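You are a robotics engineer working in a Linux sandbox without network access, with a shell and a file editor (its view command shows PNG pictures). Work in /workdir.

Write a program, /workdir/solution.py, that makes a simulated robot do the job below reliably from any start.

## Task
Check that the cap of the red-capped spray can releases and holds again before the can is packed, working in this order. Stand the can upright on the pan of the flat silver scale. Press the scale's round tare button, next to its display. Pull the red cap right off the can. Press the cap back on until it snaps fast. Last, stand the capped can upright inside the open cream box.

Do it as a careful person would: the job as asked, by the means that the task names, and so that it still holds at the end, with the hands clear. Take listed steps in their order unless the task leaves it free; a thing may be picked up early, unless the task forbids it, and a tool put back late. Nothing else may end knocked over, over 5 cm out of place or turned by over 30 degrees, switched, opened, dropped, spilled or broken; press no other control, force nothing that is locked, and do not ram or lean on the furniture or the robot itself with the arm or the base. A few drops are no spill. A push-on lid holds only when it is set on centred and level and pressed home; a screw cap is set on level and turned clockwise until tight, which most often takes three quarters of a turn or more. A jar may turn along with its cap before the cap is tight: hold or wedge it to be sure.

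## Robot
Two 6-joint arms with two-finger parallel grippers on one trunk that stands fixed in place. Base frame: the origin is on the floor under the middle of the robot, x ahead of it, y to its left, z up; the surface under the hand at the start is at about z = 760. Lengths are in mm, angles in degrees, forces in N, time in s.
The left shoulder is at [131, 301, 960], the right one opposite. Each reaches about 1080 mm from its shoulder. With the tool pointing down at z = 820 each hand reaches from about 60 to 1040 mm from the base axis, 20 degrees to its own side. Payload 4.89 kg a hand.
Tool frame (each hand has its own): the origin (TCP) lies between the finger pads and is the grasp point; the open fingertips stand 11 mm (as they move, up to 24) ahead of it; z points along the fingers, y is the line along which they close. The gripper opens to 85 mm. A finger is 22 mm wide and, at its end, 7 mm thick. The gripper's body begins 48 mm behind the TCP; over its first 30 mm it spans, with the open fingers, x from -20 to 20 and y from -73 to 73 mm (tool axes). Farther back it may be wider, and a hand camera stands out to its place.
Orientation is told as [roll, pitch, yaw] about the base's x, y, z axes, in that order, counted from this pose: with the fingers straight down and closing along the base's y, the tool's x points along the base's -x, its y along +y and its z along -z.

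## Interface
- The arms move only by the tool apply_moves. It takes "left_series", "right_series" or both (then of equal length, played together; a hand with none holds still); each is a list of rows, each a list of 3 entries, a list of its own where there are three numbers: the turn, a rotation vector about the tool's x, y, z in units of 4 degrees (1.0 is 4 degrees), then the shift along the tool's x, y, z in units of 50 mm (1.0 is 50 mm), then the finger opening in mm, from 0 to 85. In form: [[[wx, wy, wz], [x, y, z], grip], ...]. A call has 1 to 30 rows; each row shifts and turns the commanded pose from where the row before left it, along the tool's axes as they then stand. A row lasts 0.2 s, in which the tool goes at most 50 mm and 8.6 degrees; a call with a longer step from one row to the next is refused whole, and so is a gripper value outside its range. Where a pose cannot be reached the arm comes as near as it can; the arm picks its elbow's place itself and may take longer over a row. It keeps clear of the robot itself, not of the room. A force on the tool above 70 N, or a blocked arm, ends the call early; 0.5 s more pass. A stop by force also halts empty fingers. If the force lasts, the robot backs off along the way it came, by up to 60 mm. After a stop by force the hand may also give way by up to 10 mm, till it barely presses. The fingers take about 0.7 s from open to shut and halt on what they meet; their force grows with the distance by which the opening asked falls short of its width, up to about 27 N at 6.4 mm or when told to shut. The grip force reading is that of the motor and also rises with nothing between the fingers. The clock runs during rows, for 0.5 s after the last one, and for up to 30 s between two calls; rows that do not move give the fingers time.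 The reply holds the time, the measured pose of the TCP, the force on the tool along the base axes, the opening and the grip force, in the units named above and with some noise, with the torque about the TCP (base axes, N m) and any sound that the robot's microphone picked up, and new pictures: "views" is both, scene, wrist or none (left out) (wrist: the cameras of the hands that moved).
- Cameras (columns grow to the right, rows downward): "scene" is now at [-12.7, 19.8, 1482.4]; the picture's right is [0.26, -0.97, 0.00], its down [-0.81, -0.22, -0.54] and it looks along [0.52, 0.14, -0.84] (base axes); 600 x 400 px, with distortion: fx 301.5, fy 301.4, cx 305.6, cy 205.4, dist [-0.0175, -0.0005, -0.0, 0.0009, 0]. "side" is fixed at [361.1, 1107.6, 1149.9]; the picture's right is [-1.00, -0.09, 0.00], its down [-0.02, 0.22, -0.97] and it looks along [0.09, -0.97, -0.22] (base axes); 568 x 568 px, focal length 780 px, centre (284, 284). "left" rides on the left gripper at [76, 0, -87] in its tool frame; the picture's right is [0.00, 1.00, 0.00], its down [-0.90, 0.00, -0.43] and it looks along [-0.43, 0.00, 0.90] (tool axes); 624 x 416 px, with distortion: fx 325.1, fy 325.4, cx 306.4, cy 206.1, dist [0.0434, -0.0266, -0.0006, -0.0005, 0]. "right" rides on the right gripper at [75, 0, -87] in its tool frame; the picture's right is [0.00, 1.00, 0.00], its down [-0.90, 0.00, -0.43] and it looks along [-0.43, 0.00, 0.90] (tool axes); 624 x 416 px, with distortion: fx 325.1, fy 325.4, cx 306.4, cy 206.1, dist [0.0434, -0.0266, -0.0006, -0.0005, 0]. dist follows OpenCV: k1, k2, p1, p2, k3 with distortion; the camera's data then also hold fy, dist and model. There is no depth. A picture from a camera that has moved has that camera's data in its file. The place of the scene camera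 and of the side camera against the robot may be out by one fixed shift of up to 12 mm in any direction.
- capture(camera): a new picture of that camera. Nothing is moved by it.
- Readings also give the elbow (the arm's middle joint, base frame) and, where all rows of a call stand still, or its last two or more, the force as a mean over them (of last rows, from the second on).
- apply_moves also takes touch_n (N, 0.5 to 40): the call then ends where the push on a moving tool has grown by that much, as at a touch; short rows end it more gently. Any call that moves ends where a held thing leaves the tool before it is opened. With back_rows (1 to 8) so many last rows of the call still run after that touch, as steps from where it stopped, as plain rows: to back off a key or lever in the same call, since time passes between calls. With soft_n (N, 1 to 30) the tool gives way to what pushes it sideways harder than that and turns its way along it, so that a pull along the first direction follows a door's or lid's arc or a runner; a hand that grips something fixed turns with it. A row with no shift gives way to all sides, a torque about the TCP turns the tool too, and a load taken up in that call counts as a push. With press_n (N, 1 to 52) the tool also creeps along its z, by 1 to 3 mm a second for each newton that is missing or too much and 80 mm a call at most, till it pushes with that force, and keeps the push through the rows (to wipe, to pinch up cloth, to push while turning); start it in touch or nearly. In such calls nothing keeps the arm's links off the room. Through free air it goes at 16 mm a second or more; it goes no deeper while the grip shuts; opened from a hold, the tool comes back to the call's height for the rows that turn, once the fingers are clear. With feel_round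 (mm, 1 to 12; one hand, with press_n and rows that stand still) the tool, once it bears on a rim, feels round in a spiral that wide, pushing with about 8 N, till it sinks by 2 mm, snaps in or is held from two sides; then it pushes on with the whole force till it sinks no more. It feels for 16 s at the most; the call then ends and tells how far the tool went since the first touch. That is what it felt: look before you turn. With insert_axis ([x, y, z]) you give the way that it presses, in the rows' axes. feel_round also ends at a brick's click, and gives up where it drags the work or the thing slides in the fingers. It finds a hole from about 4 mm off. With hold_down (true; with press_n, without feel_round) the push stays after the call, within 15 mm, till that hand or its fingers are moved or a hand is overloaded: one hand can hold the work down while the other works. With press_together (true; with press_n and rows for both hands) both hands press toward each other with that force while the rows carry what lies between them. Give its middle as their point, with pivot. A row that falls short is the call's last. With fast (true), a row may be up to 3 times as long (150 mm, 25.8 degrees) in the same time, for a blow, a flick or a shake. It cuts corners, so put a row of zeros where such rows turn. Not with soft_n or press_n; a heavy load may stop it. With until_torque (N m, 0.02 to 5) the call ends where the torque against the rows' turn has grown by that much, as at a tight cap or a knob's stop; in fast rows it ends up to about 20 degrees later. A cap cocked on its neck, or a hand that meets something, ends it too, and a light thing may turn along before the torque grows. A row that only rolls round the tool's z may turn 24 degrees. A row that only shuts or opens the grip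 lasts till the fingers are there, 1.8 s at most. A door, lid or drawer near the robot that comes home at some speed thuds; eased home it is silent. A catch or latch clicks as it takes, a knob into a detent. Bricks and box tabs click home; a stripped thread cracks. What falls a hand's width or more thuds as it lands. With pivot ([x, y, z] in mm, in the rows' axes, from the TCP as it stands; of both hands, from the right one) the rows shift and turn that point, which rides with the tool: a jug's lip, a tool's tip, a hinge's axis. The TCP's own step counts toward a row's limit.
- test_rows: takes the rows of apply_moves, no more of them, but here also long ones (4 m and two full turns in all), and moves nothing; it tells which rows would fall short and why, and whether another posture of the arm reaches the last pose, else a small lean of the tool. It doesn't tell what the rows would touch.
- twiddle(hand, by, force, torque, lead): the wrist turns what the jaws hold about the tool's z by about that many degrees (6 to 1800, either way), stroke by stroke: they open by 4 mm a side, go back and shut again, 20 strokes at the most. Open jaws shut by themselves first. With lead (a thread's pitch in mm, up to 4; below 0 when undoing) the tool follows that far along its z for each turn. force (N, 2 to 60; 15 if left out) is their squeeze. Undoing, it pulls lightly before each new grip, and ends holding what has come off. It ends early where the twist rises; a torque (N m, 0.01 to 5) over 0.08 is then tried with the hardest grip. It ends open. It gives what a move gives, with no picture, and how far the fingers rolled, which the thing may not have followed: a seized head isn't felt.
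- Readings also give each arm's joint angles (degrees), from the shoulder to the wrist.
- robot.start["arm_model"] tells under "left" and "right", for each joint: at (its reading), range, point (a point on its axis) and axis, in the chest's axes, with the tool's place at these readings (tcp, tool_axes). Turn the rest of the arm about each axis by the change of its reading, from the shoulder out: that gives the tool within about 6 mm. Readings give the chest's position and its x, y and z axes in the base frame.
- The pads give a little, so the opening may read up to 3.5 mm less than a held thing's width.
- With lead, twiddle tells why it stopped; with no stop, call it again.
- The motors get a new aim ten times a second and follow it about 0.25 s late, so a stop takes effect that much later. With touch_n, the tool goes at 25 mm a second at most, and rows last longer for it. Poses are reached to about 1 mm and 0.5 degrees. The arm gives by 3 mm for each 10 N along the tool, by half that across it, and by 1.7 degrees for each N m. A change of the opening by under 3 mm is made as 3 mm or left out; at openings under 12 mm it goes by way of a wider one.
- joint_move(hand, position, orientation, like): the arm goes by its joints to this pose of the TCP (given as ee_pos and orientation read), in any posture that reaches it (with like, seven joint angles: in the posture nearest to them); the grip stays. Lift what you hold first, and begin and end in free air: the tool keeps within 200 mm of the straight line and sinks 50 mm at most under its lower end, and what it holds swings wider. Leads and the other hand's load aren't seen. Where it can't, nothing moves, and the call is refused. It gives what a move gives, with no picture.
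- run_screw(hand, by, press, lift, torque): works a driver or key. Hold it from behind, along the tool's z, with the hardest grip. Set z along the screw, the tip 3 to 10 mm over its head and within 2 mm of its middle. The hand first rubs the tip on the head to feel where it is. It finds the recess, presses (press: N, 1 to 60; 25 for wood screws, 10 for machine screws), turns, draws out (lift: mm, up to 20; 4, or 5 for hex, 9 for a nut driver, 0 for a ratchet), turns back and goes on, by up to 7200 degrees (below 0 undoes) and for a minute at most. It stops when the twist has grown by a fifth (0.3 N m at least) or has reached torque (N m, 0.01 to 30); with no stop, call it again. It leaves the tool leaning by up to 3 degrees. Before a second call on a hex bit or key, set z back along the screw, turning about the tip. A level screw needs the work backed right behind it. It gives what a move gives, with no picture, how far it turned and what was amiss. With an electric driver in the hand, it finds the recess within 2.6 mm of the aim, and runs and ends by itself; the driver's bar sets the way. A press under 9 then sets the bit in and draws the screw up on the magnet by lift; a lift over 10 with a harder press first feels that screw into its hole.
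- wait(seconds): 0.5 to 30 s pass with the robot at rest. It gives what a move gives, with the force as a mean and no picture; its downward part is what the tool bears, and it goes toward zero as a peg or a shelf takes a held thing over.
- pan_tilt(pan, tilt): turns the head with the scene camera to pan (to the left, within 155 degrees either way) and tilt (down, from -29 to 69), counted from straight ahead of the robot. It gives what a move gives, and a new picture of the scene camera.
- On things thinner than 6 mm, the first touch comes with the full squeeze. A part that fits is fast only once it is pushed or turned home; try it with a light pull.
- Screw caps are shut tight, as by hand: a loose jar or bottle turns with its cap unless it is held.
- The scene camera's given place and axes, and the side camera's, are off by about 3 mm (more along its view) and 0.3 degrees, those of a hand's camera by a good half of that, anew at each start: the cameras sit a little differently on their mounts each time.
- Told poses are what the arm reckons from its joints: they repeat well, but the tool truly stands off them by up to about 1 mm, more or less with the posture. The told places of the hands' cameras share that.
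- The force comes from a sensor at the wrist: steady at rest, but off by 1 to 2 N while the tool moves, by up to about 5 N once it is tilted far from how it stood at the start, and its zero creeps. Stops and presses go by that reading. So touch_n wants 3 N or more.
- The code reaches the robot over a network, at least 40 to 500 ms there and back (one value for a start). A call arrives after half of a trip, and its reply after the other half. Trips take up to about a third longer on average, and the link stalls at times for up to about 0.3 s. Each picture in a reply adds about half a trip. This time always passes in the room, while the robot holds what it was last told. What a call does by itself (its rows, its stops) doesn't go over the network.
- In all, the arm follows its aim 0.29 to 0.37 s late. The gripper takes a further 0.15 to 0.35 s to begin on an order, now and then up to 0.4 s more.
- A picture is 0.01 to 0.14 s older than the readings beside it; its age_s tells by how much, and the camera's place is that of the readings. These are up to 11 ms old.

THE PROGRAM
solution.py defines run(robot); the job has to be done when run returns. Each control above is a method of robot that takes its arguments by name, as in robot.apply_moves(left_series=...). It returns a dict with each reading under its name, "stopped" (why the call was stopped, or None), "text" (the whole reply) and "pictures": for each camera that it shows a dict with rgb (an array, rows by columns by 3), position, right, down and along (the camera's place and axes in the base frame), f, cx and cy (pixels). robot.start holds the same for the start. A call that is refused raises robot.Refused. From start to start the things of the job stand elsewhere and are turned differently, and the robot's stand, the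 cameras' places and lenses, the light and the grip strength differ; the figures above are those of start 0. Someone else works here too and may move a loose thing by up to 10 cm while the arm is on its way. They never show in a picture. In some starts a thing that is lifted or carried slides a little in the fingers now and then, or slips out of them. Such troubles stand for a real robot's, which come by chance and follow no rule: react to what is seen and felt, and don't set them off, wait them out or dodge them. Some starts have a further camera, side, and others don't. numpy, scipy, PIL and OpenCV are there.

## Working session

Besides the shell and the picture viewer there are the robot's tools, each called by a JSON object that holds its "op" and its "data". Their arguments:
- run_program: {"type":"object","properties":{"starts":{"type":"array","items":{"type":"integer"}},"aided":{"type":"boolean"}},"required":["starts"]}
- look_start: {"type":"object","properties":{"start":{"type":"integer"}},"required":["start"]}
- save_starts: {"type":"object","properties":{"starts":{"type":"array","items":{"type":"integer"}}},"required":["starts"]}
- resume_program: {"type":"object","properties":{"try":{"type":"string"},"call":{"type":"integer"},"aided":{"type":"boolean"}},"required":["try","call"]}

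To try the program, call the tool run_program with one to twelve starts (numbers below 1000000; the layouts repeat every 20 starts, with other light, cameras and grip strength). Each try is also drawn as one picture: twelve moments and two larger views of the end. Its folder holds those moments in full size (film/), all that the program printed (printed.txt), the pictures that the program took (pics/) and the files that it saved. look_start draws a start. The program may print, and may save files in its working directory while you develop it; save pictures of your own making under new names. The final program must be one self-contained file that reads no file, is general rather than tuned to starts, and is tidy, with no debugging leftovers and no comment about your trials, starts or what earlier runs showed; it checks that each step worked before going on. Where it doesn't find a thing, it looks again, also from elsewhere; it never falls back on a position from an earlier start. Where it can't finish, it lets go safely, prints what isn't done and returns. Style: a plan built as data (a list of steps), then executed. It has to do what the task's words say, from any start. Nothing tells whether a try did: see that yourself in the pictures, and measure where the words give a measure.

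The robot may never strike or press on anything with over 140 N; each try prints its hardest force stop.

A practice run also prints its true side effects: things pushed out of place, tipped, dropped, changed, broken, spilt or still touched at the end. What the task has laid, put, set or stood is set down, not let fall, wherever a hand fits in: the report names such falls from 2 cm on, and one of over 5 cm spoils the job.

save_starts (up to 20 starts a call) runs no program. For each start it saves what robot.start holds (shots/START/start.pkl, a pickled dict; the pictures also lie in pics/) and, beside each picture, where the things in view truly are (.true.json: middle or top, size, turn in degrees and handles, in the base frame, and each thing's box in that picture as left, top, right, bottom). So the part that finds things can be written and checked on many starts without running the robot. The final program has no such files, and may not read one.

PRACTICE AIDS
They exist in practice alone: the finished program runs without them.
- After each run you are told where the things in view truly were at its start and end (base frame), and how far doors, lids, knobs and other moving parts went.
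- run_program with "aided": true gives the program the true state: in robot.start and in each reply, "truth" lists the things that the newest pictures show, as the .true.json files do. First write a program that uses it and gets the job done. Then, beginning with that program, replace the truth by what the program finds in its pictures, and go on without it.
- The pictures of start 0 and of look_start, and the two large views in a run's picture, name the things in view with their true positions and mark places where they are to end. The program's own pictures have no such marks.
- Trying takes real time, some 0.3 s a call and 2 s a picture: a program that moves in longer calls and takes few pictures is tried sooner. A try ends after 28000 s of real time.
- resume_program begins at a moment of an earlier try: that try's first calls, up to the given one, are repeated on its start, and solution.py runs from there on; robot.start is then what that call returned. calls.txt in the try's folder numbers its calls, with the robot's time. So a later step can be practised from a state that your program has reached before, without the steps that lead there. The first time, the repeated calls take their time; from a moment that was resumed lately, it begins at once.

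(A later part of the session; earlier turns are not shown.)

View /workdir/v/m.png

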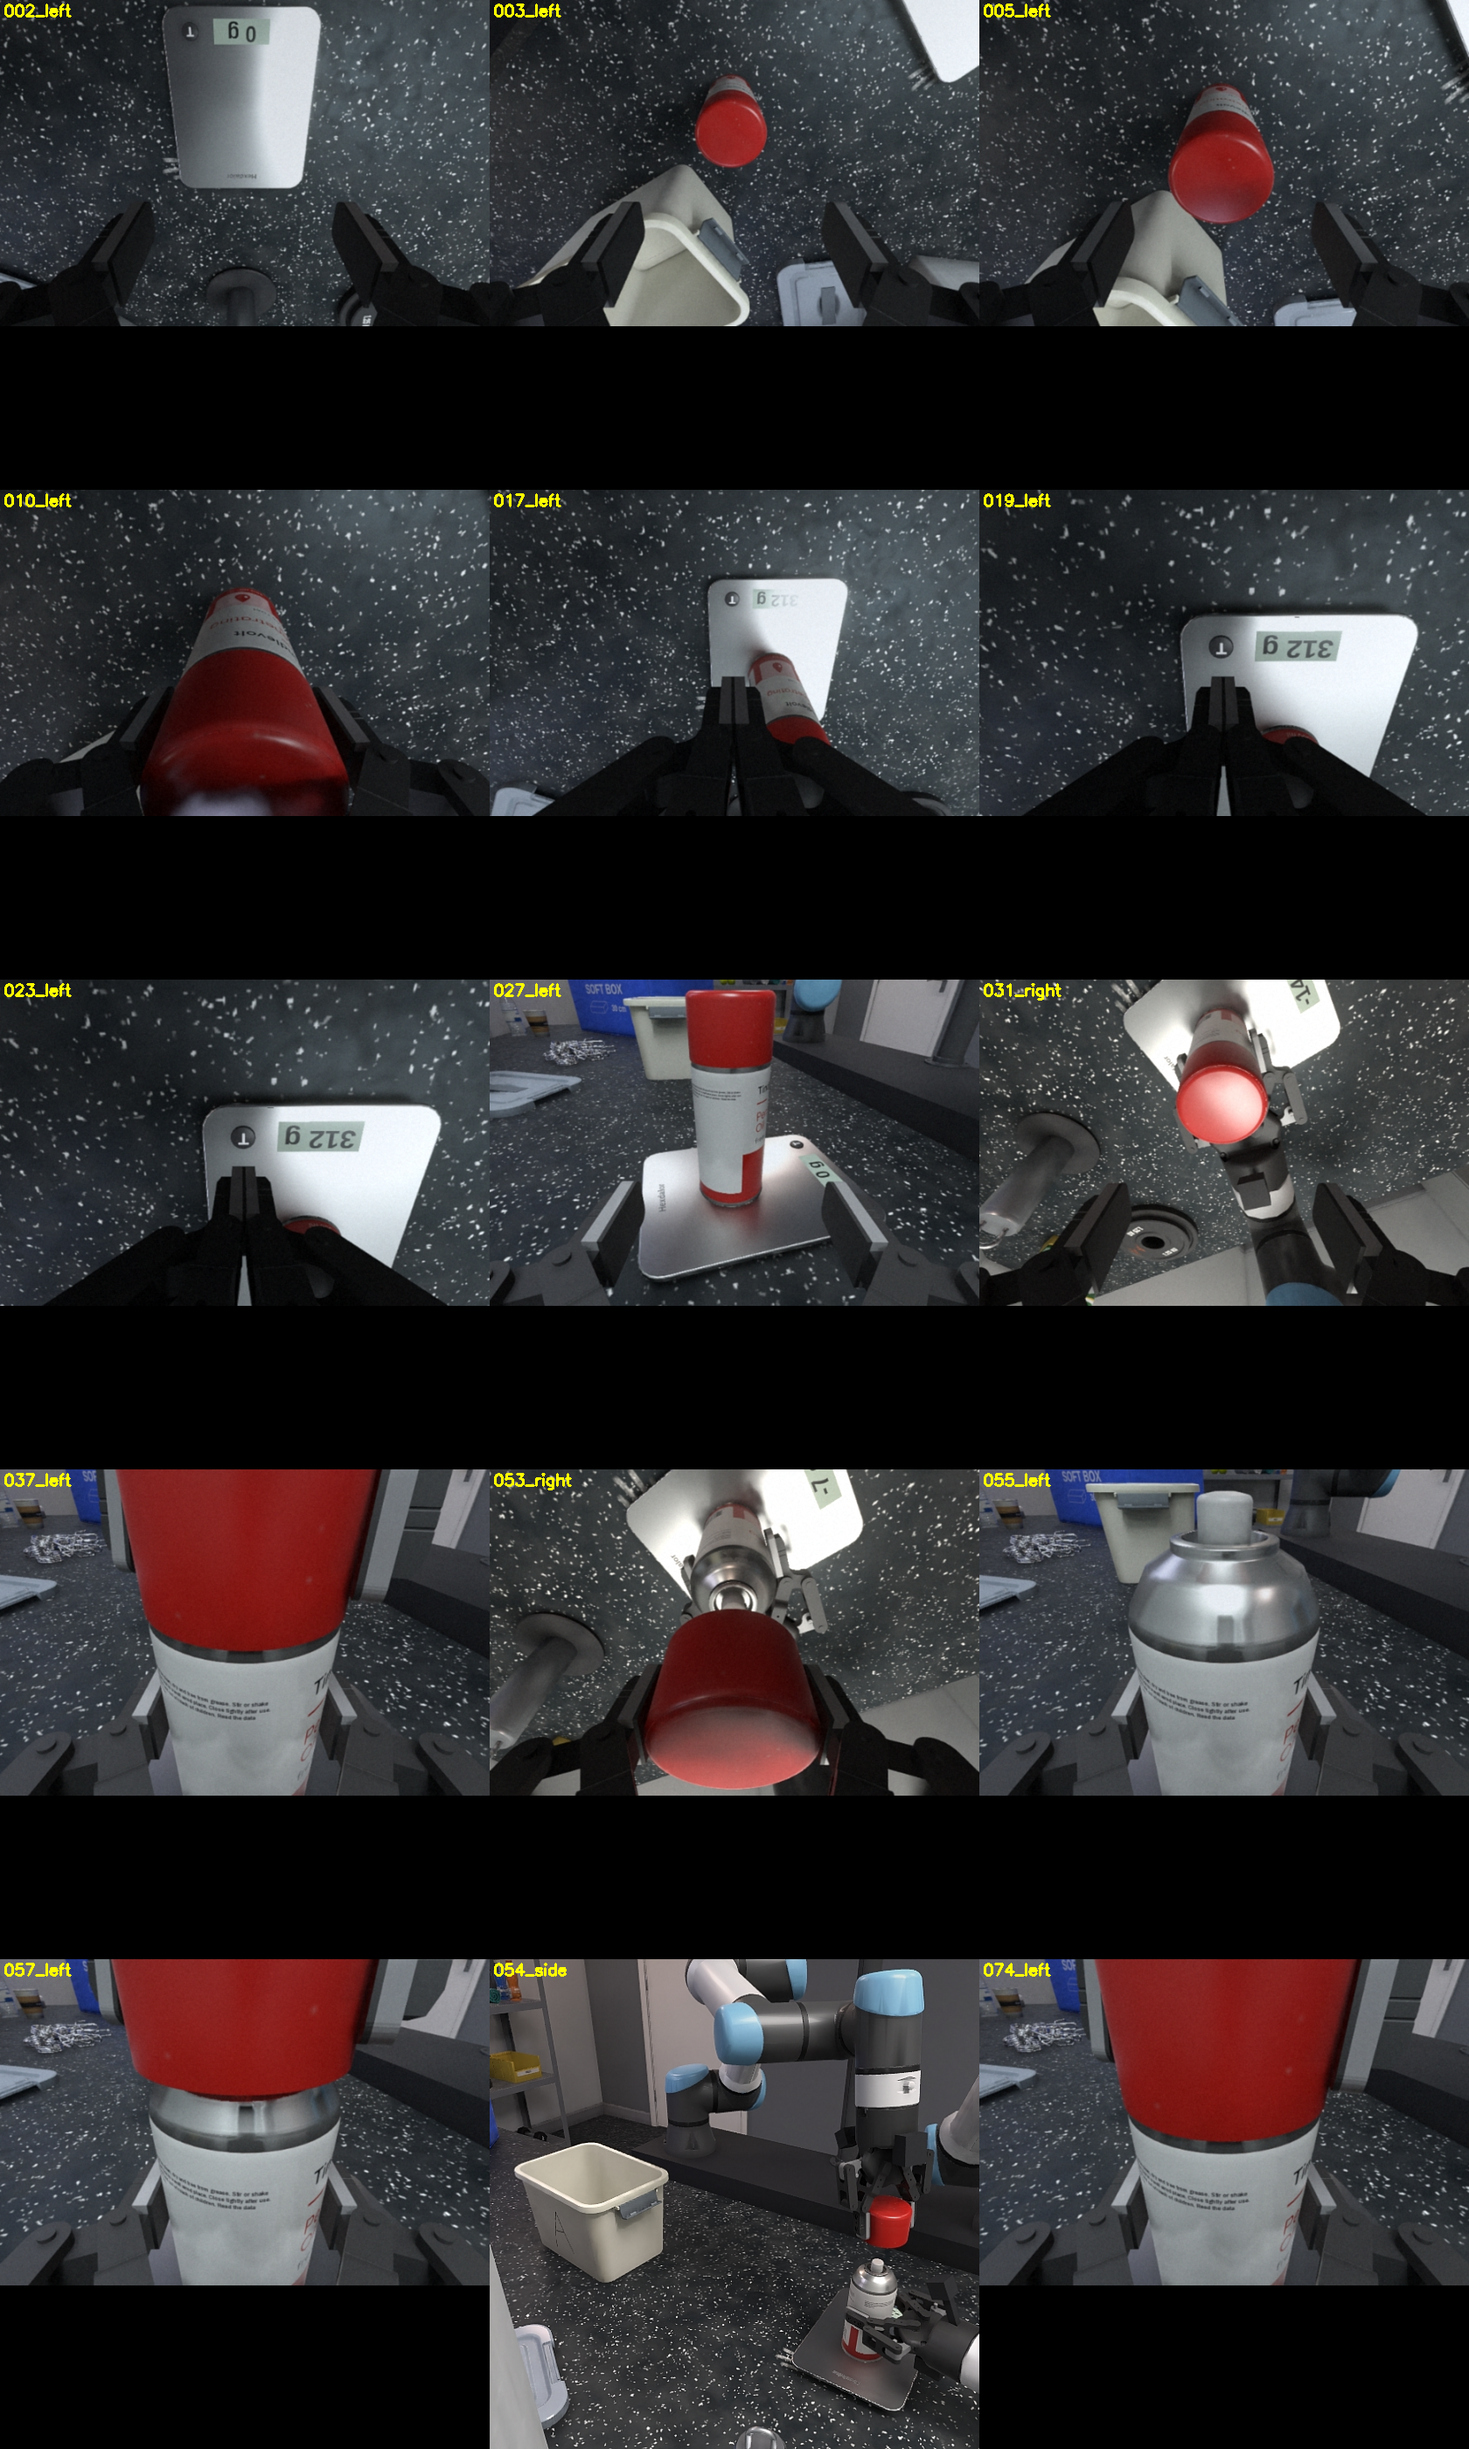

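```bash
cd /workdir; cat > exp2.py <<'E'
import numpy as np, cv2, pickle
from scipy.spatial.transform import Rotation
DOWN = np.diag([-1.0, 1.0, -1.0])
UP = np.array([0.0,0.0,1.0])
def rot(axis, deg):
    return Rotation.from_euler(axis, deg, degrees=True).as_matrix()
def leaning(az, lean):
    return rot("z", az) @ rot("y", -lean) @ DOWN
LOG=[]
T={}
class Rig:
    def __init__(self, robot):
        self.robot = robot
        self.last = robot.start
        self.grip = {h: 85.0 for h in ("left","right")}
        self.cmd = {h:(self.pos(h),self.axes(h)) for h in ("left","right")}
        self.note("start")
    def pos(self, h): return np.array(self.last[h+"_ee_pos"], float)
    def axes(self, h): return rot("xyz", self.last[h+"_orientation"]) @ DOWN
    def note(self,tag):
        r=self.last
        t=r.get("truth") or []
        if isinstance(t,dict): t=t["things"]
        for x in t: T[x["name"]+("/top" if "top" in x else "")]=x
        if r.get("pictures"):
            LOG.append((tag,r["pictures"],dict(T),{k:v for k,v in r.items() if k not in("pictures","truth","text","arm_model")}))
    def show(self, h, tag=""):
        self.note(tag)
        r=self.last
        extra=[l for l in r["text"].split("\n") if l.startswith("heard")]
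        c=T.get("penetrating oil can",{}); l=T.get("lid",{}); b=T.get("A-marked box",{})
        print(tag, h[0], "t%.1f"%r["clock"], r[h+"_ee_pos"], "F",r[h+"_ft_force"], "gap",r[h+"_finger_gap"], r[h+"_grasp_force"], (r["stopped"] or "")[:90], *extra, "| can",c.get("centre"),c.get("tilt"),"lid",l.get("centre"),l.get("tilt"),"box",b.get("centre",[0])[:2],b.get("yaw"))
    def move(self, h, pos=None, axes=None, grip=None, step=45, turn=8, tag="", still=0, **kw):
        if grip is not None: self.grip[h]=grip
        p0,R0=self.cmd[h]
        pos = p0 if pos is None else np.asarray(pos,float)
        axes = R0 if axes is None else axes
        w = Rotation.from_matrix(R0.T @ axes).as_rotvec()
        n = int(max(1, np.ceil(np.linalg.norm(pos-p0)/step), np.ceil(np.degrees(np.linalg.norm(w))/turn)))
        rows=[]; R=R0
        for k in range(n):
            rows.append([(np.degrees(w)/n/4).tolist(), (R.T@(pos-p0)/n/50).tolist(), self.grip[h]])
            R = R @ Rotation.from_rotvec(w/n).as_matrix()
        rows+=[[[0,0,0],[0,0,0],self.grip[h]]]*still
        for k in range(0,len(rows),30):
            self.last=self.robot.apply_moves(**{h+"_series":rows[k:k+30]}, **kw)
            if self.last["stopped"]: break
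        self.cmd[h]=(self.pos(h),self.axes(h)) if self.last["stopped"] else (pos,axes)
        self.show(h,tag)
        return self.last
    def cap(self, c, tag=""):
        self.last=self.robot.capture(camera=c); self.note(tag)
def P(n):
    x=T[n]; return np.array(x.get("top",x.get("centre")),float)
def run(robot):
    try: job(robot)
    finally: pickle.dump(LOG,open("log.pkl","wb"))
def job(robot):
    g=Rig(robot); CAN="penetrating oil can"
    pan=P("kitchen scale pan/top"); btn=P("kitchen scale tare button"); box=P("A-marked box")
    g.move("right",[box[0]+20,box[1],1200],leaning(0,0),views="wrist",tag="look box")
    g.move("right",[450,-520,1150],leaning(0,0))
    g.move("left",[pan[0]+10,pan[1],1020],leaning(0,0),views="both",tag="look scale")
    R=leaning(-20,0)
    can=P(CAN)
    g.move("left",[can[0],can[1],1060],R,views="wrist",tag="look can")
    can=P(CAN)
    g.move("left",[can[0],can[1],980],R,views="wrist",tag="look can2")
    can=P(CAN)
    g.move("left",[can[0],can[1],980],R)
    g.move("left",[can[0],can[1],908],R,step=25,tag="down")
    g.move("left",grip=0,tag="shut")
    g.move("left",[can[0],can[1],950],R,step=20,tag="lift",still=3,views="wrist")
    g.move("left",[pan[0],pan[1],950],leaning(0,0),step=30,tag="carry",still=3,views="wrist")
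    g.move("left",[pan[0],pan[1],915],step=4,tag="touch",touch_n=4)
    g.move("left",grip=85,tag="open")
    g.move("left",[pan[0],pan[1],1020],tag="placed",views="wrist")
    g.move("left",[btn[0],btn[1],1020],grip=0)
    g.move("left",[btn[0],btn[1],850],tag="over btn",views="wrist")
    g.move("left",[btn[0],btn[1],815])
    g.move("left",[btn[0],btn[1],795],step=3,tag="press",touch_n=8)
    g.move("left",[btn[0],btn[1],850],tag="after btn",views="wrist")
    g.last=robot.wait(seconds=1.5); g.cap("left","after btn2")
    g.move("left",[btn[0],btn[1],1020],grip=85,tag="up")
    S=rot("z",-105)@rot("y",-85)@np.diag([1.,-1,-1])
    d=S[:,2]
    can=P(CAN)
    hold=np.array([can[0],can[1],860])
    g.move("left",hold-d*130+UP*140,S)
    g.move("left",hold-d*130,S,tag="side",views="wrist")
    g.move("left",hold,S,step=25)
    g.move("left",grip=0,tag="shut",still=3)
    az=np.degrees(np.arctan2(pan[1]+420,pan[0]-60)); Q=leaning(az,12)
    g.move("right",[can[0],can[1],1030],Q,tag="over cap",views="wrist")
    g.move("right",[can[0],can[1],930],Q,step=25,tag="down")
    g.move("right",grip=0,tag="shut",still=3,views="wrist"); g.cap("left","seam0")
    for k in range(10):
        r=g.move("right",g.cmd["right"][0]+UP*3,tag="pull",still=2)
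        if "pop" in r["text"]: break
    g.move("right",[can[0],can[1],995],step=15,tag="off",still=2,views="wrist"); g.cap("left","bare")
    g.move("right",[can[0],can[1],942],step=15,tag="back",still=2); g.cap("left","near")
    g.move("right",[can[0],can[1],930],step=4,tag="on",still=2); g.cap("left","on")
    for k in range(12):
        r=g.move("right",g.cmd["right"][0]-UP*3,tag="push",still=2)
        if "snap" in r["text"] or r["right_ft_force"][2]>50: break
    g.move("right",[can[0],can[1],930],step=4,tag="relax",still=2); g.cap("left","seam1")
    g.move("left",grip=85); g.move("left",hold-d*130,step=30,tag="side2",views="wrist")
    g.move("right",[can[0],can[1],950],step=10,tag="lift",still=3,views="wrist")
    box=P("A-marked box"); yaw=T["A-marked box"]["yaw"]
    mid=np.array([(can[0]+box[0])/2,can[1]-100,1125])
    g.move("right",mid,step=30,tag="raise",still=2)
    az2=(yaw+90+90)%180-90
    g.move("right",[box[0],box[1],1125],leaning(az2,12),step=30,tag="over box",still=3,views="both")
    box=P("A-marked box")
    g.move("right",[box[0],box[1],1125])
    g.move("right",[box[0],box[1],945],step=30,tag="in box",still=2,views="wrist")
    g.move("right",[box[0],box[1],905],step=4,tag="touch",touch_n=4)
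    g.move("right",grip=85,tag="open")
    g.move("right",[box[0],box[1],1100],tag="packed",views="both")
E
cp exp2.py solution.py
```

```text
(no output)
```

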